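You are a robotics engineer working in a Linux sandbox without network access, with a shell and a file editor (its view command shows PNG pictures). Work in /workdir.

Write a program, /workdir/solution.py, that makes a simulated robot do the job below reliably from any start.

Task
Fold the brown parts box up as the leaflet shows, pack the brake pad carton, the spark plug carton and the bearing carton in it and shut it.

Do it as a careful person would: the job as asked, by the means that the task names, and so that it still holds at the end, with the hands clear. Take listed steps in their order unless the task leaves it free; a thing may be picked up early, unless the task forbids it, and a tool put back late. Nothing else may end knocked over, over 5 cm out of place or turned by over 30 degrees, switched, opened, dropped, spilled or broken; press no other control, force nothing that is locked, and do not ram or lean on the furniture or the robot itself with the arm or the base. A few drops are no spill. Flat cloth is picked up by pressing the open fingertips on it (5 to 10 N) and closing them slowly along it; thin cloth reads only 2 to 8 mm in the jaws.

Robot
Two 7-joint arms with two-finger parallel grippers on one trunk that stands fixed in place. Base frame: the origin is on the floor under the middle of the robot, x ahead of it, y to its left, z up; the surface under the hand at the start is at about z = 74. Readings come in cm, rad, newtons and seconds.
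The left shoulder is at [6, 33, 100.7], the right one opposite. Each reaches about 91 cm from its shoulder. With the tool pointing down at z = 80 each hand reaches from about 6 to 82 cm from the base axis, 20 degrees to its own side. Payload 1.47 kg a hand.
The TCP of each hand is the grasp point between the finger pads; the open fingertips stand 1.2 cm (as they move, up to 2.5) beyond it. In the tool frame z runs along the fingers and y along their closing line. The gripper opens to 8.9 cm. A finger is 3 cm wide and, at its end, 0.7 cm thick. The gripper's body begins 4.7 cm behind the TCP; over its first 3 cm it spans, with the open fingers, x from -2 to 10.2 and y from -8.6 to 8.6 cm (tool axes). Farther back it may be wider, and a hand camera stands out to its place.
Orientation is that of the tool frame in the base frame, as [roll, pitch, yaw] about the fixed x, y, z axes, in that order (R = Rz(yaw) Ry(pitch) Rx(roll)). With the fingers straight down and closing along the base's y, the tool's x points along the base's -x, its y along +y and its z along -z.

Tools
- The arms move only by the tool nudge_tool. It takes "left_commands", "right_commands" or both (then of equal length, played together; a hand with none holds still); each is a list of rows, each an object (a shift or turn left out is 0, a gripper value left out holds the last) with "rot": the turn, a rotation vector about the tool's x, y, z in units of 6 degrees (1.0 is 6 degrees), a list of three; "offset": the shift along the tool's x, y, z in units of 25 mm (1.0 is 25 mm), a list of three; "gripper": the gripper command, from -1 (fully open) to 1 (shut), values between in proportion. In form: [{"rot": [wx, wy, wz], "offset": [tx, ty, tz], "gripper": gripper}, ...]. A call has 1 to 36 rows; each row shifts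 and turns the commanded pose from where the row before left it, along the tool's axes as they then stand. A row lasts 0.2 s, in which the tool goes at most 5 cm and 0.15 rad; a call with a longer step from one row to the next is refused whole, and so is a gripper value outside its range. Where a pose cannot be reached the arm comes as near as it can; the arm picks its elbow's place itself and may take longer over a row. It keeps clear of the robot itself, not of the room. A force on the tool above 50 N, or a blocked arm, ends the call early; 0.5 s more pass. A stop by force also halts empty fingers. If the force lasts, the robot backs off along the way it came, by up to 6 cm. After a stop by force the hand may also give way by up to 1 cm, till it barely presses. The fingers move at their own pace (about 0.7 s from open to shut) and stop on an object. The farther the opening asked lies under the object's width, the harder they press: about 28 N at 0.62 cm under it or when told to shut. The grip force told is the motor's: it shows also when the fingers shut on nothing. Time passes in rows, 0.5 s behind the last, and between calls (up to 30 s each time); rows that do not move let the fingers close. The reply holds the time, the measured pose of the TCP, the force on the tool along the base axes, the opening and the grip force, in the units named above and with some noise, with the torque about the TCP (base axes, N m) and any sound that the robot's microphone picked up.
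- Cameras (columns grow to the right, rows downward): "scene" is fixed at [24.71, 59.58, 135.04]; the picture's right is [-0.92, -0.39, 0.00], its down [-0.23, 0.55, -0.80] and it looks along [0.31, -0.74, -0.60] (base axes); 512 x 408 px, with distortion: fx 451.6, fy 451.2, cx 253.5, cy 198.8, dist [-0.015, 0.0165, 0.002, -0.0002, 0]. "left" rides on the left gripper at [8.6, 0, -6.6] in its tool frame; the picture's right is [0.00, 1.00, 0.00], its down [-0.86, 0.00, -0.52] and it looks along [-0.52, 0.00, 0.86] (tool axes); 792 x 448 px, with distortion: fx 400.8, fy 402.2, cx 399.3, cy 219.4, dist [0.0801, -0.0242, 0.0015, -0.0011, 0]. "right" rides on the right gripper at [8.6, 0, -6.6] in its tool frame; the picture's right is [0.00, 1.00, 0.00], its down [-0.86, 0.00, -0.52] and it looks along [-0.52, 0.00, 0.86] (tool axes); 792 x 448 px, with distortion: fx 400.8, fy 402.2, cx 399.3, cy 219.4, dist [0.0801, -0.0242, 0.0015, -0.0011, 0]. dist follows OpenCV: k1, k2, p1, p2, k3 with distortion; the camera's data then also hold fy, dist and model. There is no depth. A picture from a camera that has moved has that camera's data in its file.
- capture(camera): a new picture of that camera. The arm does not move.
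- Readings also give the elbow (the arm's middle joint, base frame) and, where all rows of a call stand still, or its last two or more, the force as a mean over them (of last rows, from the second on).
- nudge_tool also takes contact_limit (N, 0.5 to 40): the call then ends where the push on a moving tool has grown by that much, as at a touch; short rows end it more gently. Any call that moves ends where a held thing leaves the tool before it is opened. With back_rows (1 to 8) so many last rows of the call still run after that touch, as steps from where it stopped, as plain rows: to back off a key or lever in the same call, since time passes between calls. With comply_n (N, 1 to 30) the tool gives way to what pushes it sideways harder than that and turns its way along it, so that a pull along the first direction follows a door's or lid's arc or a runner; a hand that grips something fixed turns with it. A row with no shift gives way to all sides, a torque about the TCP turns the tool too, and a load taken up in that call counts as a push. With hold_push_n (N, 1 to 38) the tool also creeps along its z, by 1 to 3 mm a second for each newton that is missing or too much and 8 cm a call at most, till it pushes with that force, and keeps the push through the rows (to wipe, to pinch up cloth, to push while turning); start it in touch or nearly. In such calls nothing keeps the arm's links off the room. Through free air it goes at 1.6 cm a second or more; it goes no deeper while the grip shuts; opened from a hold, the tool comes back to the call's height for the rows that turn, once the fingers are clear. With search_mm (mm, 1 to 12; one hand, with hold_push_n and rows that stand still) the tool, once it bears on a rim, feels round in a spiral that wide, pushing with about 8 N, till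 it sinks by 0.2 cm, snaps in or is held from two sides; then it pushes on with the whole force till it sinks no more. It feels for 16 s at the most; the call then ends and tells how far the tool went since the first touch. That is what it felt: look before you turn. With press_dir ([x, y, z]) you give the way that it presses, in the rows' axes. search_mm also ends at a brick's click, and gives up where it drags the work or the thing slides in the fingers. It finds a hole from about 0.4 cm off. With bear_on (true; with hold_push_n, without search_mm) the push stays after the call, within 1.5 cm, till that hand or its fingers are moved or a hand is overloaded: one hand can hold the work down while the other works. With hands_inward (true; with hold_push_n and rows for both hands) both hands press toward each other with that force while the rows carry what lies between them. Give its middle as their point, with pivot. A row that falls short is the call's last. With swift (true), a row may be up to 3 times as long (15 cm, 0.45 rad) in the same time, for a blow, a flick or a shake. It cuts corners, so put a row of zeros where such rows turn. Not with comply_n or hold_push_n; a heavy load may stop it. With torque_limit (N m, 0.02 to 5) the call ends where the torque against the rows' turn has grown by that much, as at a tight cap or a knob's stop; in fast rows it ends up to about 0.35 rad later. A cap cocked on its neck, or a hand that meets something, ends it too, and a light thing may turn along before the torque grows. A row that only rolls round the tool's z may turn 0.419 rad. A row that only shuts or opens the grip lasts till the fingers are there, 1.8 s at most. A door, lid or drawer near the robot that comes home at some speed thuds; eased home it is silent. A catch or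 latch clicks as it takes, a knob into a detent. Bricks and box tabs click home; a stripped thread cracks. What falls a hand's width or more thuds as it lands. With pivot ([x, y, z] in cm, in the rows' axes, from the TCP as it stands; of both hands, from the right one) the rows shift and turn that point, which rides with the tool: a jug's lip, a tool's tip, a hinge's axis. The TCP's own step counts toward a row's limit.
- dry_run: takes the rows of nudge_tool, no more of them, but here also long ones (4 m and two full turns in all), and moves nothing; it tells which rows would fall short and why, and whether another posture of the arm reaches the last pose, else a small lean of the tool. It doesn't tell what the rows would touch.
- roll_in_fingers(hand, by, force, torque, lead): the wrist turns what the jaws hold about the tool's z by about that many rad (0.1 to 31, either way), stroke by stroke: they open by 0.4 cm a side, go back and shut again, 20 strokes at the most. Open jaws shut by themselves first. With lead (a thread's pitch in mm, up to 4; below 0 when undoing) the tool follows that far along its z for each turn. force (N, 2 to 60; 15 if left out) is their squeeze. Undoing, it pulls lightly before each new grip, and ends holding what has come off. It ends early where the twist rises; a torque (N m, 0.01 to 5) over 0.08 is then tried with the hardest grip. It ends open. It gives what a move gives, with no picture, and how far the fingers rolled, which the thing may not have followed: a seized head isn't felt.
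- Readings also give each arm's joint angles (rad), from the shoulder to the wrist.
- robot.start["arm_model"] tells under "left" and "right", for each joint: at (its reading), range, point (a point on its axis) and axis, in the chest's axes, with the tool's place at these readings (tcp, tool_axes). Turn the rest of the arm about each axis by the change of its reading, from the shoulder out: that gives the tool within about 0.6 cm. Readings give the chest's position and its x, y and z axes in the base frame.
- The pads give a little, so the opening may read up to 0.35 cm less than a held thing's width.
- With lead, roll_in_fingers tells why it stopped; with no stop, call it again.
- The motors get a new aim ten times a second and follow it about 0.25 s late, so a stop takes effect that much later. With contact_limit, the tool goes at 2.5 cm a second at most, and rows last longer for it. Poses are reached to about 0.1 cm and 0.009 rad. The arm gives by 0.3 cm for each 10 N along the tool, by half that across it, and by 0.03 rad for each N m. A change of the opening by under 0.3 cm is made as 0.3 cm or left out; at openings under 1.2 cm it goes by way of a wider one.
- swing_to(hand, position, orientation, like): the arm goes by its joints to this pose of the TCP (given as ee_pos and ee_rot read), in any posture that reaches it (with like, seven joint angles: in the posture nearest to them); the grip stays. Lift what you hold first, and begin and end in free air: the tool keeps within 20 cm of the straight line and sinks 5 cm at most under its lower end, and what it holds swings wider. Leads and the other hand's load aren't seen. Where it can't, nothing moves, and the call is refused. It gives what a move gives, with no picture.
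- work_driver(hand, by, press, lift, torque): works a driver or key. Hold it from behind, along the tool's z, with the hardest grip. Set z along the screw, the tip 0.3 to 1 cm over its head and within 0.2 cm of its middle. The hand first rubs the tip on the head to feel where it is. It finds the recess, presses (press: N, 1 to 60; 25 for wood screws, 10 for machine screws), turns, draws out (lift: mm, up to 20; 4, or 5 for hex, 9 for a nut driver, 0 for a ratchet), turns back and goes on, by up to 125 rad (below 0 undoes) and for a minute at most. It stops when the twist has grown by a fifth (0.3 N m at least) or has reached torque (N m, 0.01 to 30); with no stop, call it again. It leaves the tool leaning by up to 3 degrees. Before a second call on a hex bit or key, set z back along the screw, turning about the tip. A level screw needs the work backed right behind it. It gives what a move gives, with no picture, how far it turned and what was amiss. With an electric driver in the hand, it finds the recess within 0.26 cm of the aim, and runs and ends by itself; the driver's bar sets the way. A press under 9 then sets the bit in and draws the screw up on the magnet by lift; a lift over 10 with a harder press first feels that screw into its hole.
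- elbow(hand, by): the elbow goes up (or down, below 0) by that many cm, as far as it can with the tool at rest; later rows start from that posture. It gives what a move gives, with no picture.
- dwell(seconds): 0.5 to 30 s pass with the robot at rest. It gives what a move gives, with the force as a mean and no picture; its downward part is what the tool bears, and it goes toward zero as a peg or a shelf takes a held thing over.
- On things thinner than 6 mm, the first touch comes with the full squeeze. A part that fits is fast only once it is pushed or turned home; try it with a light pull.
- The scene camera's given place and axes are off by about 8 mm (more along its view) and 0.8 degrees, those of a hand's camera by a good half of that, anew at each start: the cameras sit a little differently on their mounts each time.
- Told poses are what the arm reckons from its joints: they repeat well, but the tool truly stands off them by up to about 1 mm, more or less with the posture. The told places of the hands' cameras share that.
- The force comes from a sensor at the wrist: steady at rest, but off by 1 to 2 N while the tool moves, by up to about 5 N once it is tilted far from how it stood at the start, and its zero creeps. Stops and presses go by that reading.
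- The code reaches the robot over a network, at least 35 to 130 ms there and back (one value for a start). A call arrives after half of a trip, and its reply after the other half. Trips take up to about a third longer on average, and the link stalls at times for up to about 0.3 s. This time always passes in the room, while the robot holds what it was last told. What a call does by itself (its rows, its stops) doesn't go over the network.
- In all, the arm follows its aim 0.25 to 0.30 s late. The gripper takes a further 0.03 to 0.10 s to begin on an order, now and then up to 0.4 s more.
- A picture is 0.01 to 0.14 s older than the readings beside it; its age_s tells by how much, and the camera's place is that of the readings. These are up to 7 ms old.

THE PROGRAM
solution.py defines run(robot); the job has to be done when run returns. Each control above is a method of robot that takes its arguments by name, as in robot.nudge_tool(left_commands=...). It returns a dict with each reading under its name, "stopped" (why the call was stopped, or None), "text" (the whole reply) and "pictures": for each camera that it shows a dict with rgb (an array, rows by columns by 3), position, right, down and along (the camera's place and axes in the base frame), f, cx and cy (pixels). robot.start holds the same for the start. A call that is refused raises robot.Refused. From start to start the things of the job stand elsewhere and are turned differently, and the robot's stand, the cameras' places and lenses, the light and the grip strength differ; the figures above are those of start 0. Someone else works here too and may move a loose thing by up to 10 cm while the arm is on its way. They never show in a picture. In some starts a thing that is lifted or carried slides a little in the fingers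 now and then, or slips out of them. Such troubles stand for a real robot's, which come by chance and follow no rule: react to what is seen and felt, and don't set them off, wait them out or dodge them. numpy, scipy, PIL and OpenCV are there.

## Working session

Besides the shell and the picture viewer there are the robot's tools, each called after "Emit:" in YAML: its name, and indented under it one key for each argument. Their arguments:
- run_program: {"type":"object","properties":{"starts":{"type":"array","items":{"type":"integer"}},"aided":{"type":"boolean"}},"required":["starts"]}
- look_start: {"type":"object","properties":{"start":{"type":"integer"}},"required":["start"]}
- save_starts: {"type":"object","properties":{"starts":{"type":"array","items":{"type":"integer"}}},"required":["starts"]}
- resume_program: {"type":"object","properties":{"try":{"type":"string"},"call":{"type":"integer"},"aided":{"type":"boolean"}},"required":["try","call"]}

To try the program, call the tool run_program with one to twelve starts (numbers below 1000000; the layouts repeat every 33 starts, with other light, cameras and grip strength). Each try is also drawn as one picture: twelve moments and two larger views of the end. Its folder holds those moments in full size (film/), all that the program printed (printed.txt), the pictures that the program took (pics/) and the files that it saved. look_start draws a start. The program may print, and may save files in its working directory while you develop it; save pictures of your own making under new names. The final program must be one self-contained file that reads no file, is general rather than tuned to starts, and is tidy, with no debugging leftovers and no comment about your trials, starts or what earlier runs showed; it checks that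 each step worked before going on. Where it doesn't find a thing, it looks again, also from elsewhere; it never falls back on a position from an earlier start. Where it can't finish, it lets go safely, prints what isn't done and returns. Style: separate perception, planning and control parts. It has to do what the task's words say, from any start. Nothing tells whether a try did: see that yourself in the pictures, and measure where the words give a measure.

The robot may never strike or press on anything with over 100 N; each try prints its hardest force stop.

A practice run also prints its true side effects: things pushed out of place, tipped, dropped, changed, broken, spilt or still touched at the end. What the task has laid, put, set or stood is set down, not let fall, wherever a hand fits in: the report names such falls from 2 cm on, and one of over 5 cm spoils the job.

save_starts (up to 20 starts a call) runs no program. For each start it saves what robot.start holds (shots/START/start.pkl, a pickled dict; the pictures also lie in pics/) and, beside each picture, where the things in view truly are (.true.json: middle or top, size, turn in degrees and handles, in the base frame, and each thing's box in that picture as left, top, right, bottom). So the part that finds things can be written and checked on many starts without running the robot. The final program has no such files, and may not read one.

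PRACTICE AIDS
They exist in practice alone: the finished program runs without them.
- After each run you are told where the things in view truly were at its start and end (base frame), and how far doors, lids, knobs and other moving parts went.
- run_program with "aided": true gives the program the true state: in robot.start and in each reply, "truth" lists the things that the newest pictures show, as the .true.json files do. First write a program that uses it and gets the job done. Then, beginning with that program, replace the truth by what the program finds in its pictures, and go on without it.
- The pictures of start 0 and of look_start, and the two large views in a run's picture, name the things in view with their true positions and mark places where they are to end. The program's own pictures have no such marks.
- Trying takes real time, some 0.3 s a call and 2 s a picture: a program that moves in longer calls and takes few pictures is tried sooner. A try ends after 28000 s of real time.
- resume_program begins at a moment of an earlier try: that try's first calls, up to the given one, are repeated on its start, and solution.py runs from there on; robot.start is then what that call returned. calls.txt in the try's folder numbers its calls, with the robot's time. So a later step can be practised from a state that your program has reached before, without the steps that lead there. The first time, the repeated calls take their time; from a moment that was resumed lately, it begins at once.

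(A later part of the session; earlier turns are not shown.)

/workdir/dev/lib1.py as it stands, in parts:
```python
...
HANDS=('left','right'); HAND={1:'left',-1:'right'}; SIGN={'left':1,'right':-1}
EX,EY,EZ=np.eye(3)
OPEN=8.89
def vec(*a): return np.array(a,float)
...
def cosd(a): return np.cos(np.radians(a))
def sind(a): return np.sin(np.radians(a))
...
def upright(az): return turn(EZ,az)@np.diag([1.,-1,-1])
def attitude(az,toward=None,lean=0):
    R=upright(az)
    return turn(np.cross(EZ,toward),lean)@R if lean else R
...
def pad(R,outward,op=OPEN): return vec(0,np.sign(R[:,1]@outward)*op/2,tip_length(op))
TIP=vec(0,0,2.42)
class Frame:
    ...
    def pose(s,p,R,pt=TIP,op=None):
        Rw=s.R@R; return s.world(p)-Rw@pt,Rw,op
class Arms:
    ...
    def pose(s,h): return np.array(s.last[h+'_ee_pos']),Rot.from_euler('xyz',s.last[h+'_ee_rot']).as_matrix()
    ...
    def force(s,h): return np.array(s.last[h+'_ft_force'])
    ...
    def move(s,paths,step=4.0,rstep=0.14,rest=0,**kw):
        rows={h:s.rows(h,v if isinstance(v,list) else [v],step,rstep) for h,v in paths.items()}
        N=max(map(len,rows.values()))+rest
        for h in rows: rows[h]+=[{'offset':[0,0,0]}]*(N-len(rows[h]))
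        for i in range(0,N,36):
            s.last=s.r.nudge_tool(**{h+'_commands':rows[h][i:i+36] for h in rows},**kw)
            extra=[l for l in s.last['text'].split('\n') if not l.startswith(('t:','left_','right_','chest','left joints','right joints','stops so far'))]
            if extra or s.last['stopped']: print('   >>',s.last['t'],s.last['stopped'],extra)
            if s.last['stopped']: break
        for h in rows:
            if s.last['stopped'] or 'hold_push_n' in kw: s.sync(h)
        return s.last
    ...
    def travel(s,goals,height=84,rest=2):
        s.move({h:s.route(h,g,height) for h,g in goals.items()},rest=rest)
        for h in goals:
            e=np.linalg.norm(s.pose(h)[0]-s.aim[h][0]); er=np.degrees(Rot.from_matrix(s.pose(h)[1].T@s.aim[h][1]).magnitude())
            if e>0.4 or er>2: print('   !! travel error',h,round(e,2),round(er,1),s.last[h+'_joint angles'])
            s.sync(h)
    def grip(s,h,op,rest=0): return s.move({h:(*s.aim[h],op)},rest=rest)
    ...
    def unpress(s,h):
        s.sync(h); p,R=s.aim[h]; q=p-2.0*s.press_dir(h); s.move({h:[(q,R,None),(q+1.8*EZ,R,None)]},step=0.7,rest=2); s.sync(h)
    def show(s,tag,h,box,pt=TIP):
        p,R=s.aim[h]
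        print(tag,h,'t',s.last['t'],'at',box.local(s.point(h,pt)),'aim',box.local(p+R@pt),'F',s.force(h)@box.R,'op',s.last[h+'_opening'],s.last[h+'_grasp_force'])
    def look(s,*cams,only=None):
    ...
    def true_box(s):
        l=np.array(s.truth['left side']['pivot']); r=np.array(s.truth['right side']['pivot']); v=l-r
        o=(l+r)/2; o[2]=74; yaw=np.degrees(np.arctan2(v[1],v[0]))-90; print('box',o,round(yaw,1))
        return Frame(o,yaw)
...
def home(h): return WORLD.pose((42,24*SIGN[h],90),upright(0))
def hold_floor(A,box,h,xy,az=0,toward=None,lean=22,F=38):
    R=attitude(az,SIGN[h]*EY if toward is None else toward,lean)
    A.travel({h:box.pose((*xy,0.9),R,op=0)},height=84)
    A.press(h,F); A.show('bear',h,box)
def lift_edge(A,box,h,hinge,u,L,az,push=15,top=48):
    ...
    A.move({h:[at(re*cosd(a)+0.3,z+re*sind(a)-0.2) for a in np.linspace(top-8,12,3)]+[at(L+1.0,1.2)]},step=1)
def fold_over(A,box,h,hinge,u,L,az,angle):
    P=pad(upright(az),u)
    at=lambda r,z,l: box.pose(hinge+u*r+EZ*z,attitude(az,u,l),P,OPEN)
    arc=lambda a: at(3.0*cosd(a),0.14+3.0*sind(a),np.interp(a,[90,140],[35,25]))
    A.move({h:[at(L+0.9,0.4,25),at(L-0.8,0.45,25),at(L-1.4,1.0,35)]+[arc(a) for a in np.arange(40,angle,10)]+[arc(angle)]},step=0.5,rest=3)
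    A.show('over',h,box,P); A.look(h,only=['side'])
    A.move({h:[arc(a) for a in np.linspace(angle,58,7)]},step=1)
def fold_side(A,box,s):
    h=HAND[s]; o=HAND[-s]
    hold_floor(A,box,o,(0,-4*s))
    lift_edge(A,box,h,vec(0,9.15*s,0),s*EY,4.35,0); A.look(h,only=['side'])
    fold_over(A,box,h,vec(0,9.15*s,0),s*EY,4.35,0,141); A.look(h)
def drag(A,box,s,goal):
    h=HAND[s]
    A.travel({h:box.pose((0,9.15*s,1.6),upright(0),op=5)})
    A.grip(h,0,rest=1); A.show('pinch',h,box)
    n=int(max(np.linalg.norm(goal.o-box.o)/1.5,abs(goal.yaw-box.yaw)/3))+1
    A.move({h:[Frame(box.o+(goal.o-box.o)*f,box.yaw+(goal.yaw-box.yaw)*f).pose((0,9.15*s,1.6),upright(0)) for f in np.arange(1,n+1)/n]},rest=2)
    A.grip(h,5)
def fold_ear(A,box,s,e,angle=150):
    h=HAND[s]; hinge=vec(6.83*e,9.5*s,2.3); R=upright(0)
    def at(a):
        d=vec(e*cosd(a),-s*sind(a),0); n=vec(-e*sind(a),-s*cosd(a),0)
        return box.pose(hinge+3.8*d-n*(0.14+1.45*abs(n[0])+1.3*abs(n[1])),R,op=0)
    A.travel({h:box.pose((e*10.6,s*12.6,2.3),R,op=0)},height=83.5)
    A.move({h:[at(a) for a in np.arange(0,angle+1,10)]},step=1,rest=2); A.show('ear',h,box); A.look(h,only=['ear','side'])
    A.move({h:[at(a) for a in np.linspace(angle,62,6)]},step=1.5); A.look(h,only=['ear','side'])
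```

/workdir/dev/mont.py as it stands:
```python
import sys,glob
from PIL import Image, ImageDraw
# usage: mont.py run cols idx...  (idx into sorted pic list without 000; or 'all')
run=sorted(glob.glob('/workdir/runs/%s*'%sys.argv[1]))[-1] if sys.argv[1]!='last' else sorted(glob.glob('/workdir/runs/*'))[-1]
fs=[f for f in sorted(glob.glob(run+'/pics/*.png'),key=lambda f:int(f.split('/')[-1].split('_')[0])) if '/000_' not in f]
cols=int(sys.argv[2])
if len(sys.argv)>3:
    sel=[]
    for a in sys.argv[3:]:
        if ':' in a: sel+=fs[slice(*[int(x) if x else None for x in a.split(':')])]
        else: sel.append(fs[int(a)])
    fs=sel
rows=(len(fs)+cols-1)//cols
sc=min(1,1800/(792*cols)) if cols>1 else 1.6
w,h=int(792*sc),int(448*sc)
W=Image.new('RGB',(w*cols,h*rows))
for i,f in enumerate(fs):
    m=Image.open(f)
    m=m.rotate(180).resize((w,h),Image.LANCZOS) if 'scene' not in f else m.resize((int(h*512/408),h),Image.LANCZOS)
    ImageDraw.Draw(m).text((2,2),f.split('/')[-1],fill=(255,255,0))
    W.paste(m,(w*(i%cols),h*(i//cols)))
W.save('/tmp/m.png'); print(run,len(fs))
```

Emit:
resume_program:
  try: "014_start12"
  call: 72
  aided: true

```text
start 12: the program ran to its end; ended at 170 s after 22 calls; force stops 0; side effects: kitbox is still touched; kitbox left side is still touched; picture: runs/015_start12/film.png
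truly, at the start (base frame, cm): brown parts box middle [48.0, -3.3, 74.1], turned -92.0 degrees; brake pad carton middle [39.2, -27.3, 75.3], turned -164.0 degrees; brown parts box inside top [48.2, -3.3, 74.3], turned -92.0 degrees; spark plug carton middle [40.3, 28.3, 75.2], turned -103.0 degrees; bearing carton middle [48.7, 30.6, 75.0], turned -104.0 degrees; brown parts box right side middle [47.6, -14.6, 74.1], turned to 0.0 degrees (shut 90.0, open 0.0); brown parts box left side middle [48.5, 8.0, 74.1], turned to 0.0 degrees (shut 90.0, open 0.0); brown parts box left front ear middle [39.0, 8.4, 74.1], turned to -0.0 degrees (shut 90.0, open 0.0); brown parts box right front ear middle [38.0, -14.2, 74.1], turned to -0.0 degrees (shut 90.0, open 0.0); brown parts box front wall middle [38.7, -2.9, 74.1], turned to -0.0 degrees (shut 90.0, open 0.0); brown parts box wall top middle [36.2, -2.8, 74.1], turned to -0.0 degrees (shut 90.0, open 0.0); brown parts box right back ear middle [56.8, -15.0, 74.1], turned to 0.0 degrees (shut 90.0, open 0.0); brown parts box left back ear middle [57.8, 7.6, 74.1], turned to 0.0 degrees (shut 90.0, open 0.0); brown parts box inner wall middle [33.8, -2.7, 74.1], turned to 0.0 degrees (shut 90.0, open 0.0); brown parts box back wall middle [57.3, -3.7, 74.1], turned to -0.0 degrees (shut 90.0, open 0.0); brown parts box right lid wing middle [66.0, -14.4, 74.1], turned to 0.0 degrees (shut 90.0, open 0.0)
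truly, at the end (base frame, cm): brown parts box middle [39.6, -0.2, 74.1], turned -90.0 degrees; brake pad carton middle [39.2, -27.3, 75.3], turned -164.0 degrees; brown parts box inside top [39.8, -0.2, 74.3], turned -90.0 degrees; spark plug carton middle [40.3, 28.3, 75.2], turned -103.0 degrees; bearing carton middle [48.7, 30.6, 75.0], turned -104.0 degrees; brown parts box inner wall middle [29.8, -0.3, 80.6], turned to 1.5 degrees (shut 90.0, open 0.0); brown parts box left side middle [39.6, 9.7, 76.2], turned to 68.1 degrees (shut 90.0, open 0.0); brown parts box left back ear middle [47.1, 7.6, 77.0], turned to 74.7 degrees (shut 90.0, open 0.0); brown parts box wall top middle [30.2, -0.3, 78.2], turned to 19.8 degrees (shut 90.0, open 0.0); brown parts box front wall middle [31.4, -0.3, 76.0], turned to 59.7 degrees (shut 90.0, open 0.0); brown parts box right front ear middle [32.4, -8.0, 77.3], turned to 79.9 degrees (shut 90.0, open 0.0); brown parts box left front ear middle [32.6, 7.2, 77.1], turned to 85.7 degrees (shut 90.0, open 0.0); brown parts box back wall middle [49.0, -0.2, 74.1], turned to 0.2 degrees (shut 90.0, open 0.0); brown parts box right side middle [39.7, -10.4, 76.1], turned to 63.4 degrees (shut 90.0, open 0.0); brown parts box right back ear middle [47.1, -8.2, 77.1], turned to 74.6 degrees (shut 90.0, open 0.0); brown parts box left lid wing middle [58.0, 10.1, 74.2], turned to 0.0 degrees (shut 90.0, open 0.0)
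truly, parts that move: brown parts box right side turns from 90 (shut) to 0 (open) degrees: 0 at the start, 0 to 134.6 on the way, 63.4 at the end; brown parts box left side turns from 90 (shut) to 0 (open) degrees: 0 at the start, 0 to 134.7 on the way, 68.1 at the end; brown parts box left front ear turns from 90 (shut) to 0 (open) degrees: -0 at the start, -1.1 to 148.4 on the way, 85.7 at the end; brown parts box right front ear turns from 90 (shut) to 0 (open) degrees: -0 at the start, -0.8 to 141.8 on the way, 79.9 at the end; brown parts box front wall turns from 90 (shut) to 0 (open) degrees: -0 at the start, -0 to 105.6 on the way, 59.7 at the end; brown parts box wall top turns from 90 (shut) to 0 (open) degrees: -0 at the start, -0 to 42.2 on the way, 19.8 at the end; brown parts box right back ear turns from 90 (shut) to 0 (open) degrees: 0 at the start, -0.8 to 142 on the way, 74.6 at the end; brown parts box left back ear turns from 90 (shut) to 0 (open) degrees: 0 at the start, -1.1 to 142.2 on the way, 74.7 at the end
under right t 146.8 at [-15.26  -2.5   -1.57] aim [-15.2  -2.5  -1.6] F [-3.6 -0.1 -1.7] op 8.88 0.1
   look {front wall: 1.4, Lside: 68.9, Rfront ear: 74.6, Lfront ear: 75.7, Rside: 71.1}
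arc20 right t 150.2 at [-14.33  -2.56   2.73] aim [-14.29  -2.5    2.74] F [-3.1 -0.8 -2.5] op 8.88 0.4
   look {inner wall: 6.9, Lside: 68.8, wall top: 8.2, front wall: 19.7, Rfront ear: 74.6, Lfront ear: 75.7, Rside: 71.1}
arc50 right t 152.7 at [-12.06  -2.57   5.99] aim [-12.04  -2.5    5.96] F [-3.8 -0.3 -1.8] op 8.88 0.4
   look {Lside: 68.7, inner wall: 6.8, wall top: 8.0, Rfront ear: 74.6, front wall: 45.0, Lfront ear: 75.7, Rside: 71.1}
arc75 right t 155.1 at [-9.19 -2.6   7.57] aim [-9.12 -2.5   7.48] F [-2.8  1.  -1.9] op 8.88 0.5
   look {Lside: 68.7, inner wall: 6.2, wall top: 7.3, Lfront ear: 80.8, Rfront ear: 80.9, front wall: 69.7, Rside: 69.0}
arc92 right t 157.5 at [-6.94 -2.57  7.81] aim [-6.88 -2.5   7.74] F [-3.1  0.4 -1.5] op 8.88 0.2
   look {Lside: 68.6, inner wall: 5.7, wall top: 6.8, Lfront ear: 88.3, front wall: 87.0, Rfront ear: 88.3, Rside: 69.0}
top115 right t 159.5 at [-5.72 -2.53  7.57] aim [-5.65 -2.5   7.4 ] F [-3.2  0.6  0.9] op 8.88 0.4
   look {Lside: 68.6, inner wall: 5.9, wall top: 7.8, Lfront ear: 106.1, Rfront ear: 106.4, front wall: 96.0, Rside: 69.0}
top140 right t 161.6 at [-4.66 -2.54  6.75] aim [-4.55 -2.5   6.56] F [-4.4  0.2  1.9] op 9.0 1.7
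   look {Lside: 68.4, inner wall: 11.0, Lfront ear: 132.3, wall top: 14.6, Rfront ear: 129.0, front wall: 101.6, Rside: 66.9}
top165 right t 163.6 at [-4.04 -2.54  5.55] aim [-3.91 -2.5   5.33] F [-4.8  0.6  3.3] op 8.92 0.1
   look {Lside: 68.3, inner wall: 11.7, wall top: 27.5, Lfront ear: 147.4, front wall: 105.4, Rfront ear: 139.2, Rside: 64.8}
top185 right t 165.6 at [-3.91 -2.52  4.49] aim [-3.81 -2.5   4.22] F [-3.7  0.   4.4] op 8.8 0.1
   look {inner wall: 11.7, Lside: 68.2, wall top: 42.2, Lfront ear: 148.4, front wall: 105.6, Rfront ear: 138.0, Rside: 63.8}
   look {inner wall: 1.5, Lside: 68.1, wall top: 19.8, front wall: 59.7, Rfront ear: 79.9, Lfront ear: 85.7, Rside: 63.4}
[-0.269, -0.703, 1.541, 2.756, 0.447, 0.262, 2.477]
```

```bash
cd /workdir; python3 dev/mont.py last 3 -6:
```

```text
/workdir/runs/015_start12 6
```

View /tmp/m.png

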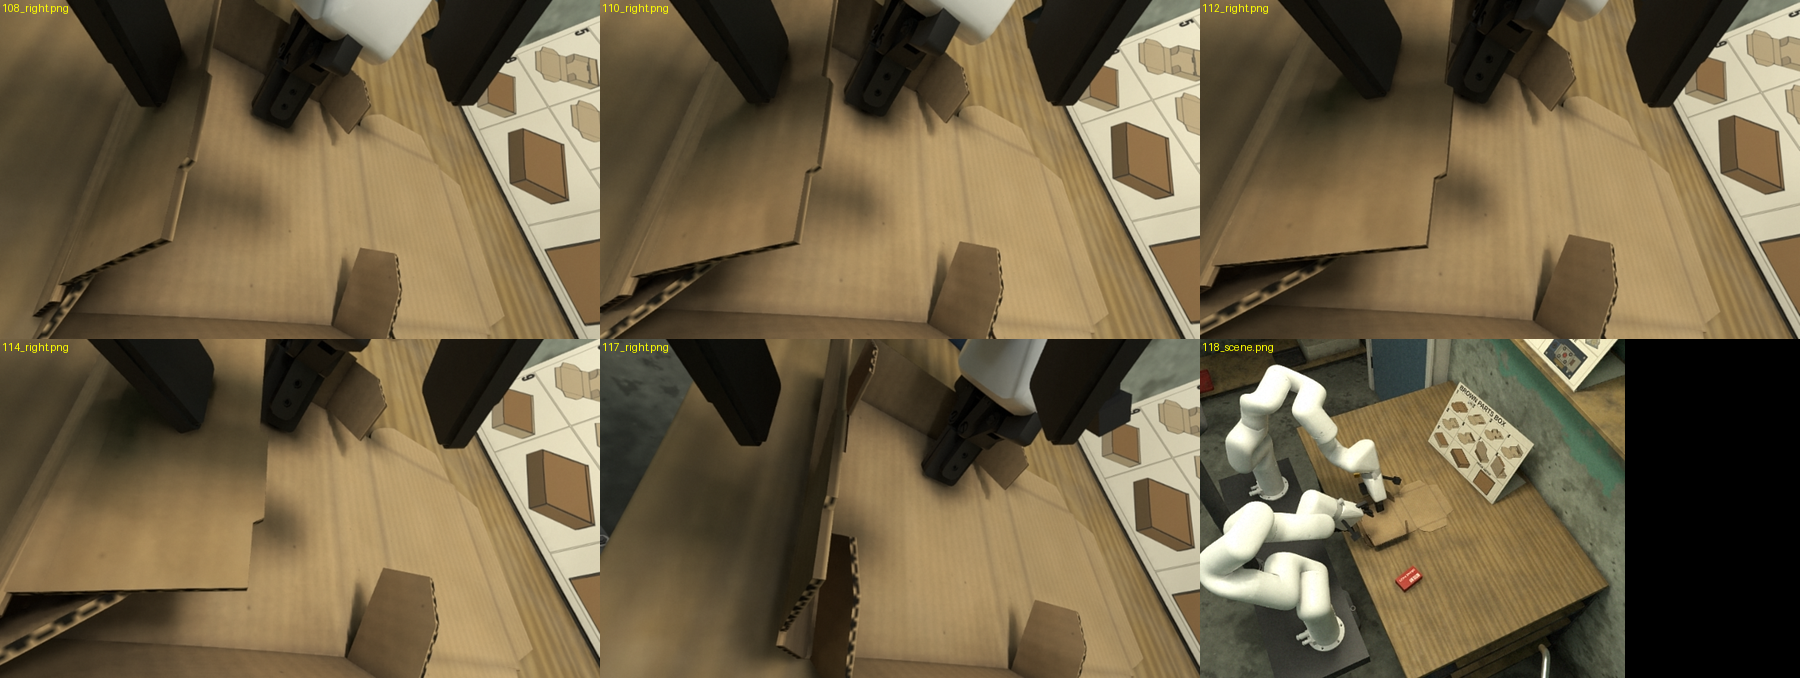

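```bash
cd /workdir; tail -2 runs/015_start12/calls.txt; cat > dev/e.py <<'EOF'
FR=['wall','front ear','side']
def run(robot):
    A=Arms(robot); box=Frame((39.6,-0.2,74),0); h='right'; Y=-2.5
    R=attitude(-90,-EX,30); Q=TIP-pad(R,-EX,1.0)*vec(0,1,0)*0
    tip=lambda x,z,l=30: box.pose((x,Y,z),attitude(-90,-EX,l),TIP,0)
    A.move({h:[box.pose((-13,Y,7),attitude(-90,-EX,35),pad(R,-EX)),tip(-12.5,7.3)]},step=1,rest=3); f0=A.force(h); print(f0)
    top=lambda b,r=3.4: tip(-6.3-r*cosd(b)-0.4*sind(b),4.3+r*sind(b)-0.3*cosd(b),np.interp(b,[100,200],[30,10]))
    A.move({h:top(90)},step=0.7); b0=90
    for b1 in (140,170,195,215):
        A.move({h:[top(b) for b in np.linspace(b0,b1,5)]},step=0.5,rest=2); b0=b1; A.show('top%d'%b1,h,box); A.look(h,only=FR)
    A.move({h:[top(b,3.8) for b in np.linspace(b0,90,7)]+[tip(-12,7.5)]},step=1,rest=2); A.look(h,only=FR)
    def ast(x,z,l,w):
        R=attitude(-90,-EX,l); return box.pose((x,Y,z),R,pad(R,-EX,w),w)
    A.move({h:[ast(-15,5,45,3.8),ast(-13,2.6,45,3.8)]},step=1,rest=2); print(A.force(h))
    for x,z,l,w in ((-7.4,2.6,45,3.8),(-7.4,2.6,22,3.8),(-7.4,2.6,0,3.6),(-7.4,1.8,0,3.3),(-7.4,1.6,0,2.3),(-7.35,1.5,0,1.4),(-7.3,1.5,0,0.95)):
        A.move({h:ast(x,z,l,w)},step=0.4,rstep=0.06,rest=3); A.show('ast',h,box,pad(R,-EX,w)); A.look(h,only=FR)
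    A.grip(h,0,rest=3); A.show('shut',h,box); A.look(h,only=FR)
    A.grip(h,4,rest=2); A.look(h,only=FR)
    A.move({h:box.pose((-7,Y,12),upright(-90))}); A.look(h,'scene')
EOF
cat dev/lib1.py dev/e.py > solution.py
```

```text
93 170.0 s capture
94 170.1 s capture
```

Emit:
resume_program:
  try: "015_start12"
  call: 94
  aided: true

```text
start 12: the program ran to its end; ended at 213 s after 34 calls; force stops 2, the hardest at 65 N; side effects: kitbox is still touched; picture: runs/016_start12/film.png
truly, at the start (base frame, cm): brown parts box middle [48.0, -3.3, 74.1], turned -92.0 degrees; brake pad carton middle [39.2, -27.3, 75.3], turned -164.0 degrees; brown parts box inside top [48.2, -3.3, 74.3], turned -92.0 degrees; spark plug carton middle [40.3, 28.3, 75.2], turned -103.0 degrees; bearing carton middle [48.7, 30.6, 75.0], turned -104.0 degrees; brown parts box right side middle [47.6, -14.6, 74.1], turned to 0.0 degrees (shut 90.0, open 0.0); brown parts box left side middle [48.5, 8.0, 74.1], turned to 0.0 degrees (shut 90.0, open 0.0); brown parts box left front ear middle [39.0, 8.4, 74.1], turned to -0.0 degrees (shut 90.0, open 0.0); brown parts box right front ear middle [38.0, -14.2, 74.1], turned to -0.0 degrees (shut 90.0, open 0.0); brown parts box front wall middle [38.7, -2.9, 74.1], turned to -0.0 degrees (shut 90.0, open 0.0); brown parts box wall top middle [36.2, -2.8, 74.1], turned to -0.0 degrees (shut 90.0, open 0.0); brown parts box right back ear middle [56.8, -15.0, 74.1], turned to 0.0 degrees (shut 90.0, open 0.0); brown parts box left back ear middle [57.8, 7.6, 74.1], turned to 0.0 degrees (shut 90.0, open 0.0); brown parts box inner wall middle [33.8, -2.7, 74.1], turned to 0.0 degrees (shut 90.0, open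 0.0); brown parts box back wall middle [57.3, -3.7, 74.1], turned to -0.0 degrees (shut 90.0, open 0.0); brown parts box right lid wing middle [66.0, -14.4, 74.1], turned to 0.0 degrees (shut 90.0, open 0.0)
truly, at the end (base frame, cm): brown parts box middle [41.7, -0.2, 74.1], turned -91.0 degrees; brake pad carton middle [39.2, -27.3, 75.3], turned -164.0 degrees; brown parts box inside top [41.8, -0.2, 74.3], turned -91.0 degrees; spark plug carton middle [40.3, 28.3, 75.2], turned -103.0 degrees; brown parts box left side middle [41.8, 9.5, 76.2], turned to 73.4 degrees (shut 90.0, open 0.0); brown parts box left front ear middle [34.8, 7.0, 77.0], turned to 85.7 degrees (shut 90.0, open 0.0); brown parts box left back ear middle [49.3, 7.1, 76.9], turned to 74.5 degrees (shut 90.0, open 0.0); brown parts box inner wall middle [31.8, -0.1, 80.5], turned to 8.2 degrees (shut 90.0, open 0.0); brown parts box front wall middle [33.3, -0.1, 76.0], turned to 56.9 degrees (shut 90.0, open 0.0); brown parts box wall top middle [32.1, -0.1, 78.1], turned to 18.7 degrees (shut 90.0, open 0.0); brown parts box back wall middle [51.0, -0.4, 74.1], turned to 0.0 degrees (shut 90.0, open 0.0); brown parts box right front ear middle [34.3, -7.5, 77.1], turned to 79.9 degrees (shut 90.0, open 0.0); brown parts box right back ear middle [49.0, -8.0, 76.9], turned to 74.3 degrees (shut 90.0, open 0.0); brown parts box right side middle [41.5, -10.1, 76.2], turned to 70.9 degrees (shut 90.0, open 0.0); brown parts box left lid wing middle [60.2, 9.8, 74.2], turned to 0.0 degrees (shut 90.0, open 0.0); brown parts box lid middle [59.8, -0.5, 74.1], turned to -0.0 degrees (shut 90.0, open 0.0)
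truly, parts that move: brown parts box right side turns from 90 (shut) to 0 (open) degrees: 0 at the start, 0 to 77.3 on the way, 70.9 at the end; brown parts box left side turns from 90 (shut) to 0 (open) degrees: 0 at the start, 0 to 77.1 on the way, 73.4 at the end; brown parts box left front ear turns from 90 (shut) to 0 (open) degrees: -0 at the start, -0 to 85.7 on the way, 85.7 at the end; brown parts box right front ear turns from 90 (shut) to 0 (open) degrees: -0 at the start, -0 to 139.5 on the way, 79.9 at the end; brown parts box front wall turns from 90 (shut) to 0 (open) degrees: -0 at the start, -0 to 105.6 on the way, 56.9 at the end; brown parts box wall top turns from 90 (shut) to 0 (open) degrees: -0 at the start, -0 to 58.5 on the way, 18.7 at the end; brown parts box right back ear turns from 90 (shut) to 0 (open) degrees: 0 at the start, 0 to 74.6 on the way, 74.3 at the end; brown parts box left back ear turns from 90 (shut) to 0 (open) degrees: 0 at the start, 0 to 74.7 on the way, 74.5 at the end
 [-2.9 -2.1  7.3] op 0.0 22.1
   look {inner wall: 30.1, Lside: 76.6, wall top: 47.6, front wall: 96.8, Rfront ear: 128.4, Rside: 76.8}
   >> 185.5 stopped in row 4 (right hand): the force on the tool passed its limit at 65 N (the readings are from after the stop); the commanded pose is now the measured one ['stopped in row 4 (right hand): the force on the tool passed its limit at 65 N (the readings are from after the stop); the commanded pose is now the measured one']
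   look {inner wall: 31.1, Lside: 77.1, wall top: 47.1, front wall: 96.4, Rfront ear: 126.0, Rside: 77.3}
[-1.7  0.6 -1.6]
ast right t 194.2 at [-7.51 -2.51  2.3 ] aim [-7.4 -2.5  2.6] F [-2.6 -0.7 -2. ] op 3.84 2.1
   look {inner wall: 13.9, wall top: 23.7, front wall: 56.5, Lside: 73.7, Rfront ear: 79.8, Rside: 73.5}
ast right t 197.0 at [-7.53 -2.51  2.29] aim [-7.4 -2.5  2.6] F [-1.5  0.2 -1.1] op 3.8 0.3
   look {wall top: 23.7, inner wall: 13.9, front wall: 60.9, Lside: 73.7, Rfront ear: 79.8, Rside: 73.5}
ast right t 199.8 at [-7.47 -2.54  2.25] aim [-7.4 -2.5  2.6] F [-1.5  0.1  0.4] op 3.52 0.3
   look {wall top: 23.7, inner wall: 13.9, front wall: 68.4, Lside: 73.7, Rfront ear: 81.6, Rside: 72.4}
ast right t 201.6 at [-7.52 -2.5   1.83] aim [-7.4 -2.5  1.8] F [-5.4 -3.7 11.6] op 3.36 3.8
   look {wall top: 27.7, front wall: 65.7, inner wall: 16.3, Lside: 73.7, Rfront ear: 80.3, Rside: 72.2}
ast right t 203.4 at [-7.52 -2.4   1.54] aim [-7.4 -2.5  1.6] F [-3.8 -1.1  7. ] op 2.36 2.2
   look {wall top: 32.5, front wall: 56.7, inner wall: 16.3, Lside: 73.7, Rfront ear: 79.9, Rside: 72.2}
ast right t 205.2 at [-7.1  -2.37  1.55] aim [-7.35 -2.5   1.5 ] F [0.5 0.1 8.9] op 1.72 7.9
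   look {wall top: 32.2, front wall: 55.2, inner wall: 12.8, Lside: 73.7, Rfront ear: 79.8, Rside: 72.2}
ast right t 206.8 at [-6.91 -2.35  1.64] aim [-7.3 -2.5  1.5] F [ 2.8 -0.3 11.6] op 1.56 16.5
   look {wall top: 31.5, front wall: 57.0, inner wall: 10.4, Lside: 73.7, Rfront ear: 79.8, Rside: 72.2}
shut right t 208.4 at [-6.18 -2.32  1.92] aim [-6.82 -2.5   1.56] F [ 4.  -3.3 17.1] op 1.24 27.2
   look {wall top: 26.9, front wall: 63.3, inner wall: 6.3, Lside: 73.7, Rfront ear: 79.8, Rside: 72.2}
   look {wall top: 18.6, inner wall: 8.2, front wall: 59.3, Lside: 73.4, Rfront ear: 79.9, Lfront ear: 85.7, Rside: 70.9}
   look {BOX: ([41.7, -0.2, 74.1], -91.0, 0), Lside: 73.4, Lfront ear: 85.7, Lback ear: 74.5, inner wall: 8.2, front wall: 56.9, wall top: 18.7, Rfront ear: 79.9, Rback ear: 74.3, Rside: 70.9}
```

```bash
cd /workdir; head -12 runs/016_start12/printed.txt | cut -c1-220; python3 dev/mont.py last 3 0:6
```

```text
[ 4.9  3.8 -2.4]
top140 right t 177.9 at [-3.71 -2.41  7.08] aim [-3.95 -2.5   6.72] F [ 0.5 -1.1  6. ] op 0.0 22.5
   look {inner wall: 13.0, Lside: 68.0, wall top: 58.5, front wall: 79.1, Rfront ear: 101.5, Rside: 65.6}
top170 right t 180.2 at [-2.55 -2.25  5.81] aim [-3.02 -2.5   5.19] F [ 2.1 -1.4 12.5] op 0.0 22.2
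   look {inner wall: 18.6, Lside: 73.1, wall top: 54.6, front wall: 93.6, Rfront ear: 124.2, Rside: 72.6}
top195 right t 182.4 at [-2.2  -2.27  5.2 ] aim [-2.91 -2.5   3.71] F [-2.  -7.6 35.5] op 0.0 22.4
   look {inner wall: 36.5, Lside: 76.4, wall top: 42.4, front wall: 97.8, Rfront ear: 131.5, Rside: 76.4}
   >> 184.0 stopped in row 5 (right hand): the force on the tool passed its limit at 59 N (the readings are from after the stop); the commanded pose is now the measured one ['stopped in row 5 (right hand): the force on t
top215 right t 184.0 at [-2.06 -2.17  5.36] aim [-2.06 -2.17  5.36] F [-2.9 -2.1  7.3] op 0.0 22.1
   look {inner wall: 30.1, Lside: 76.6, wall top: 47.6, front wall: 96.8, Rfront ear: 128.4, Rside: 76.8}
   >> 185.5 stopped in row 4 (right hand): the force on the tool passed its limit at 65 N (the readings are from after the stop); the commanded pose is now the measured one ['stopped in row 4 (right hand): the force on t
   look {inner wall: 31.1, Lside: 77.1, wall top: 47.1, front wall: 96.4, Rfront ear: 126.0, Rside: 77.3}
/workdir/runs/016_start12 6
```

View /tmp/m.png

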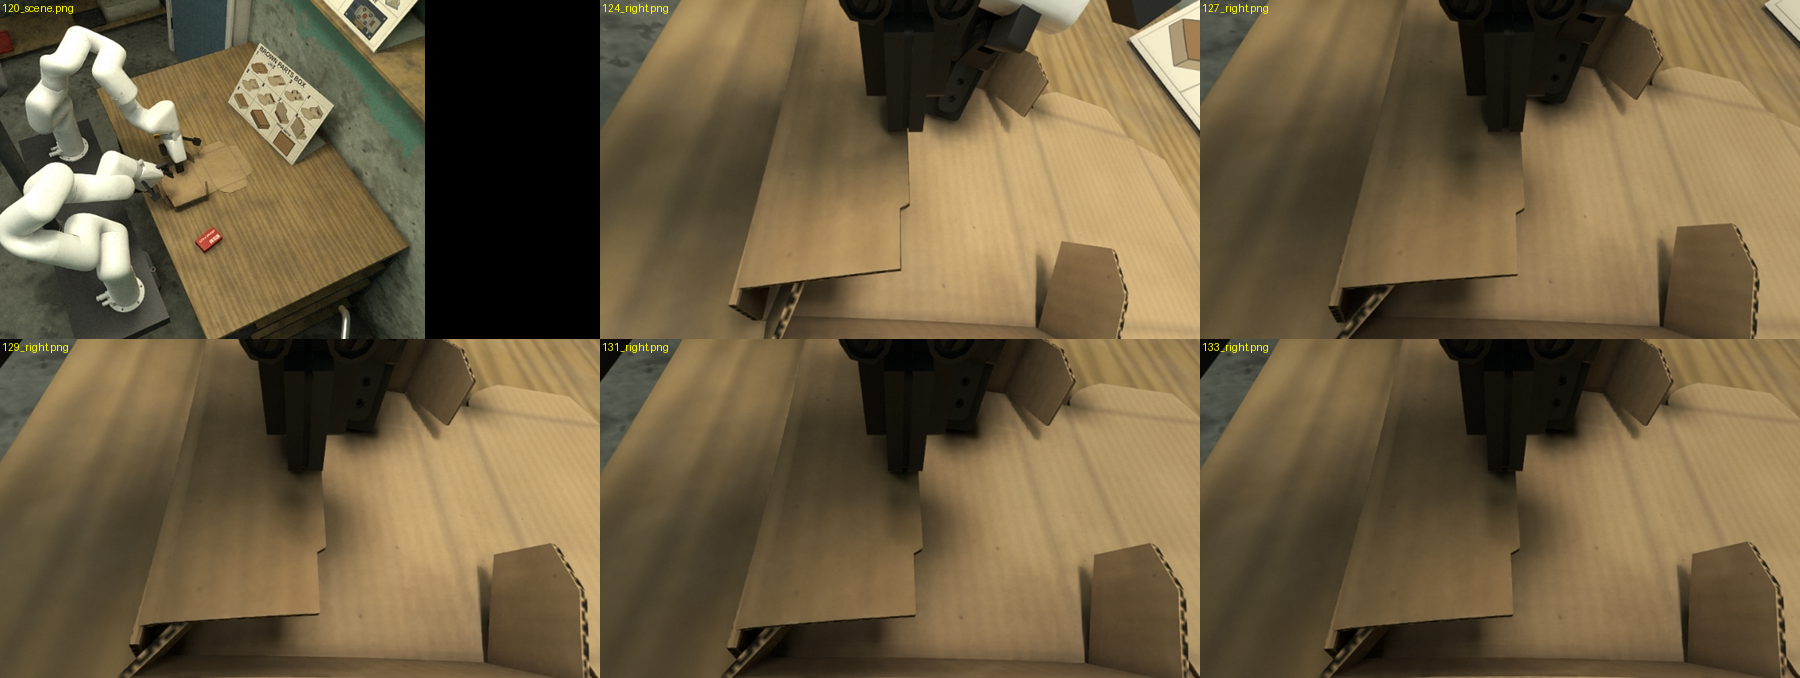

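```bash
cd /workdir; python3 - <<'EOF'
s=open('dev/lib1.py').read()
a=s.index('def fold_over'); b=s.index('def drag')
s=s[:a]+'''def fold_over(A,box,h,hinge,u,L,az,angle):
    def at(r,z,l,w=OPEN):
        R=attitude(az,u,l); return box.pose(hinge+u*r+EZ*z,R,pad(R,u,w),w)
    arc=lambda a: at(3.2*cosd(a),0.14+3.2*sind(a),np.interp(a,[90,150],[35,10]),np.interp(a,[60,110],[OPEN,4]))
    A.move({h:[at(L+0.9,0.4,25),at(L-0.8,0.45,25),at(L-1.4,1.0,35)]+[arc(a) for a in np.arange(40,angle,10)]+[arc(angle)]},step=0.6,rest=5)
    A.show('over',h,box,pad(upright(az),u,4)); A.look(h,only=['side','ear'])
    A.move({h:[arc(a) for a in np.linspace(angle,70,7)]},step=1)
def fold_side(A,box,s):
    h=HAND[s]; o=HAND[-s]
    hold_floor(A,box,o,(0,-3.3*s),lean=20)
    lift_edge(A,box,h,vec(0,9.15*s,0),s*EY,4.35,0); A.look(h,only=['side'])
    fold_over(A,box,h,vec(0,9.15*s,0),s*EY,4.35,0,170); A.look(h)
'''+s[b:]
s=s.replace("hinge=vec(6.83*e,9.5*s,2.3)","hinge=vec(6.83*e,9.3*s,2.3)").replace("(e*10.6,s*12.6,2.3)","(e*10.2,s*14,2.3)").replace("np.arange(0,angle+1,10)]},step=1,rest=2); A.show('ear',h,box); A.look(h,only=['ear','side'])","np.arange(-30,angle+1,15)]},step=1.2,rest=2); A.look(h,only=['ear','side'])")
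s=s.replace("if extra or s.last['stopped']: print('   >>',s.last['t'],s.last['stopped'],extra)","if extra or s.last['stopped']: print('   >>',s.last['t'],extra or s.last['stopped'])")
s+='''FR=['wall','front ear','side']
def front_up(A,box,h,Y):
    az=90*SIGN[h]
    def at(x,z,l=35,w=4.6):
        R=attitude(az,-EX,l); return box.pose((x,Y,z),R,pad(R,-EX,w),w)
    arc=lambda a,r=7.6: at(-7.15-r*cosd(a),0.14+r*sind(a))
    A.travel({h:at(-18,1.5)}); A.move({h:[at(-17.6,-1.6),at(-15.2,-1.6)]+[arc(a) for a in np.arange(0,91,10)]},step=1,rest=2); A.look(h,only=FR)
    A.move({h:[arc(a) for a in (70,55,40)]+[at(-16.5,8)]},step=1.5); A.look(h,only=FR)
'''
open('dev/lib1.py','w').write(s)
EOF
cat > dev/e.py <<'EOF'
def run(robot):
    A=Arms(robot); box=A.true_box()
    A.travel({h:home(h) for h in HANDS},height=90)
    fold_side(A,box,-1)
    A.unpress('left'); A.travel({'left':home('left')})
    A.look('right','left'); box=A.true_box()
    drag(A,box,-1,Frame((40,0,74),0))
    A.travel({'right':home('right')}); A.look('right','left'); box=A.true_box()
    fold_side(A,box,1)
    for e in (1,-1): fold_ear(A,box,1,e)
    A.travel({'left':home('left')}); A.unpress('right'); A.travel({'right':home('right')}); A.look('right','left'); box=A.true_box()
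    hold_floor(A,box,'left',(2,3.6),F=30,lean=20)
    for e in (1,-1): fold_ear(A,box,-1,e)
    A.look('right'); box=A.true_box()
    front_up(A,box,'right',-2.5)
    A.look('right','scene')
EOF
cat dev/lib1.py dev/e.py > solution.py
```

```text
(no output)
```

Emit:
run_program:
  starts: [12]
  aided: true

```text
start 12: the program ran to its end; ended at 155 s after 75 calls; force stops 0; side effects: kitbox is still touched; kitbox left side is still touched; picture: runs/017_start12/film.png
truly, at the start (base frame, cm): brown parts box middle [48.0, -3.3, 74.1], turned -92.0 degrees; brake pad carton middle [39.2, -27.3, 75.3], turned -164.0 degrees; brown parts box inside top [48.2, -3.3, 74.3], turned -92.0 degrees; spark plug carton middle [40.3, 28.3, 75.2], turned -103.0 degrees; bearing carton middle [48.7, 30.6, 75.0], turned -104.0 degrees; brown parts box right side middle [47.6, -14.6, 74.1], turned to 0.0 degrees (shut 90.0, open 0.0); brown parts box left side middle [48.5, 8.0, 74.1], turned to 0.0 degrees (shut 90.0, open 0.0); brown parts box left front ear middle [39.0, 8.4, 74.1], turned to -0.0 degrees (shut 90.0, open 0.0); brown parts box right front ear middle [38.0, -14.2, 74.1], turned to -0.0 degrees (shut 90.0, open 0.0); brown parts box front wall middle [38.7, -2.9, 74.1], turned to -0.0 degrees (shut 90.0, open 0.0); brown parts box wall top middle [36.2, -2.8, 74.1], turned to -0.0 degrees (shut 90.0, open 0.0); brown parts box right back ear middle [56.8, -15.0, 74.1], turned to 0.0 degrees (shut 90.0, open 0.0); brown parts box left back ear middle [57.8, 7.6, 74.1], turned to 0.0 degrees (shut 90.0, open 0.0); brown parts box inner wall middle [33.8, -2.7, 74.1], turned to 0.0 degrees (shut 90.0, open 0.0); brown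 parts box back wall middle [57.3, -3.7, 74.1], turned to -0.0 degrees (shut 90.0, open 0.0); brown parts box right lid wing middle [66.0, -14.4, 74.1], turned to 0.0 degrees (shut 90.0, open 0.0)
truly, at the end (base frame, cm): brown parts box middle [40.1, -0.2, 74.1], turned -90.0 degrees; brake pad carton middle [39.2, -27.3, 75.3], turned -164.0 degrees; brown parts box inside top [40.2, -0.2, 74.3], turned -90.0 degrees; spark plug carton middle [40.3, 28.3, 75.2], turned -103.0 degrees; bearing carton middle [48.7, 30.6, 75.0], turned -104.0 degrees; brown parts box left side middle [40.1, 9.3, 76.3], turned to 78.7 degrees (shut 90.0, open 0.0); brown parts box left back ear middle [47.5, 7.0, 76.7], turned to 75.3 degrees (shut 90.0, open 0.0); brown parts box inner wall middle [27.7, -0.2, 79.0], turned to 1.4 degrees (shut 90.0, open 0.0); brown parts box back wall middle [49.4, -0.2, 74.1], turned to 0.2 degrees (shut 90.0, open 0.0); brown parts box left front ear middle [32.6, 6.8, 76.8], turned to 75.0 degrees (shut 90.0, open 0.0); brown parts box wall top middle [29.5, -0.2, 77.3], turned to 1.4 degrees (shut 90.0, open 0.0); brown parts box front wall middle [31.3, -0.2, 75.6], turned to 41.8 degrees (shut 90.0, open 0.0); brown parts box right front ear middle [32.6, -7.4, 76.9], turned to 75.0 degrees (shut 90.0, open 0.0); brown parts box right back ear middle [47.6, -7.7, 76.8], turned to 74.1 degrees (shut 90.0, open 0.0); brown parts box right side middle [40.1, -9.9, 76.2], turned to 75.1 degrees (shut 90.0, open 0.0); brown parts box lid middle [58.2, -0.2, 74.2], turned to -0.1 degrees (shut 90.0, open 0.0)
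truly, parts that move: brown parts box right side turns from 90 (shut) to 0 (open) degrees: 0 at the start, 0 to 153.8 on the way, 75.1 at the end; brown parts box left side turns from 90 (shut) to 0 (open) degrees: 0 at the start, 0 to 156.1 on the way, 78.7 at the end; brown parts box left front ear turns from 90 (shut) to 0 (open) degrees: -0 at the start, -61 to 142.9 on the way, 75 at the end; brown parts box right front ear turns from 90 (shut) to 0 (open) degrees: -0 at the start, -52.7 to 142.3 on the way, 75 at the end; brown parts box front wall turns from 90 (shut) to 0 (open) degrees: -0 at the start, -0 to 85.4 on the way, 41.8 at the end; brown parts box wall top turns from 90 (shut) to 0 (open) degrees: -0 at the start, -0 to 6.8 on the way, 1.4 at the end; brown parts box right back ear turns from 90 (shut) to 0 (open) degrees: 0 at the start, -52.6 to 140.8 on the way, 74.1 at the end; brown parts box left back ear turns from 90 (shut) to 0 (open) degrees: 0 at the start, -60.9 to 142.9 on the way, 75.3 at the end
 op 0.28 24.7
   look {BOX: ([40.0, 0.0, 74.2], -90.0, 0), Rside: 81.3, Rback ear: -31.1, Rfront ear: -31.0}
box [40.05 -0.05 74.  ] -0.3
bear right t 59.3 at [-0.29 -3.51  0.34] aim [-0.29 -3.51  0.34] F [-1.63  5.79 40.1 ] op 0.0 21.0
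edge left t 69.3 at [ 0.05 13.31  0.01] aim [ 0.   12.39 -0.07] F [ 0.11 15.6   6.8 ] op 8.92 0.2
top left t 72.8 at [ 0.02 12.23  2.72] aim [-0.   11.32  2.68] F [-1.28 14.79  6.6 ] op 8.92 0.5
   look {Lside: 15.7, Rside: 81.1}
over left t 83.0 at [0.15 6.24 1.45] aim [-0.   6.   0.7] F [-3.05  8.88 14.7 ] op 4.24 5.2
   look {Lside: 156.1, Rside: 81.0, Lback ear: -60.9, Lfront ear: -61.0, Rfront ear: -31.0, Rback ear: -31.1}
   look {BOX: ([40.1, -0.2, 74.1], -90.0, 0), Lside: 81.9, Rside: 81.0, Lback ear: -31.8, Lfront ear: -31.8, Rfront ear: -31.0, Rback ear: -31.1}
   look {Lback ear: 142.8, Rside: 80.9, Lside: 80.5, Rfront ear: -31.0, Rback ear: -31.1, Lfront ear: -31.8}
   look {Lback ear: 75.4, Rside: 80.8, Lside: 80.5, Rfront ear: -31.0, Rback ear: -31.0}
   look {Lfront ear: 142.8, Rside: 80.7, Lside: 80.7, Rfront ear: -31.0, Rback ear: -31.0, Lback ear: 75.3}
   look {Lfront ear: 75.0, Rside: 80.6, Lside: 79.0, Rfront ear: -31.0, Rback ear: -31.0, Lback ear: 75.3}
   look {BOX: ([40.0, -0.2, 74.1], -90.0, 0), Rside: 80.5, Lside: 79.0, Rback ear: -31.0, Lback ear: 75.3, Rfront ear: -31.0, Lfront ear: 75.0}
box [40.   -0.25 74.  ] 0.0
bear left t 120.3 at [1.88 3.82 0.34] aim [1.88 3.82 0.34] F [-1.  -1.6 32.6] op 0.0 20.3
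   look {Rback ear: 140.8, Lside: 79.2, Lback ear: 75.3, Rside: 80.2, Lfront ear: 74.9, Rfront ear: -31.0}
   look {Rback ear: 74.1, Lside: 79.2, Lback ear: 75.3, Lfront ear: 74.9, Rside: 80.2}
   look {Rfront ear: 142.2, Lside: 79.0, Lback ear: 75.3, Rside: 80.4, Lfront ear: 74.9, Rback ear: 74.1}
   look {Rfront ear: 75.1, Lside: 79.0, Lback ear: 75.3, Lfront ear: 74.9, Rside: 78.5, Rback ear: 74.1}
   look {BOX: ([40.0, -0.2, 74.1], -90.0, 0), Rfront ear: 75.1, Lside: 79.0, Lback ear: 75.3, Lfront ear: 74.9, Rside: 78.5, Rback ear: 74.1}
box [40.05 -0.25 74.  ] -0.3
   look {inner wall: 5.7, Lside: 78.7, wall top: 6.8, front wall: 85.4, Lfront ear: 88.4, Rfront ear: 88.1, Rside: 75.1}
   look {Lside: 78.7, inner wall: 1.4, Lfront ear: 75.0, wall top: 1.4, front wall: 41.8, Rfront ear: 75.0, Rside: 75.1}
   look {BOX: ([40.1, -0.2, 74.1], -90.0, 0), Lside: 78.7, Lback ear: 75.3, inner wall: 1.4, Lfront ear: 75.0, wall top: 1.4, front wall: 41.8, Rfront ear: 75.0, Rback ear: 74.1, Rside: 75.1}
```

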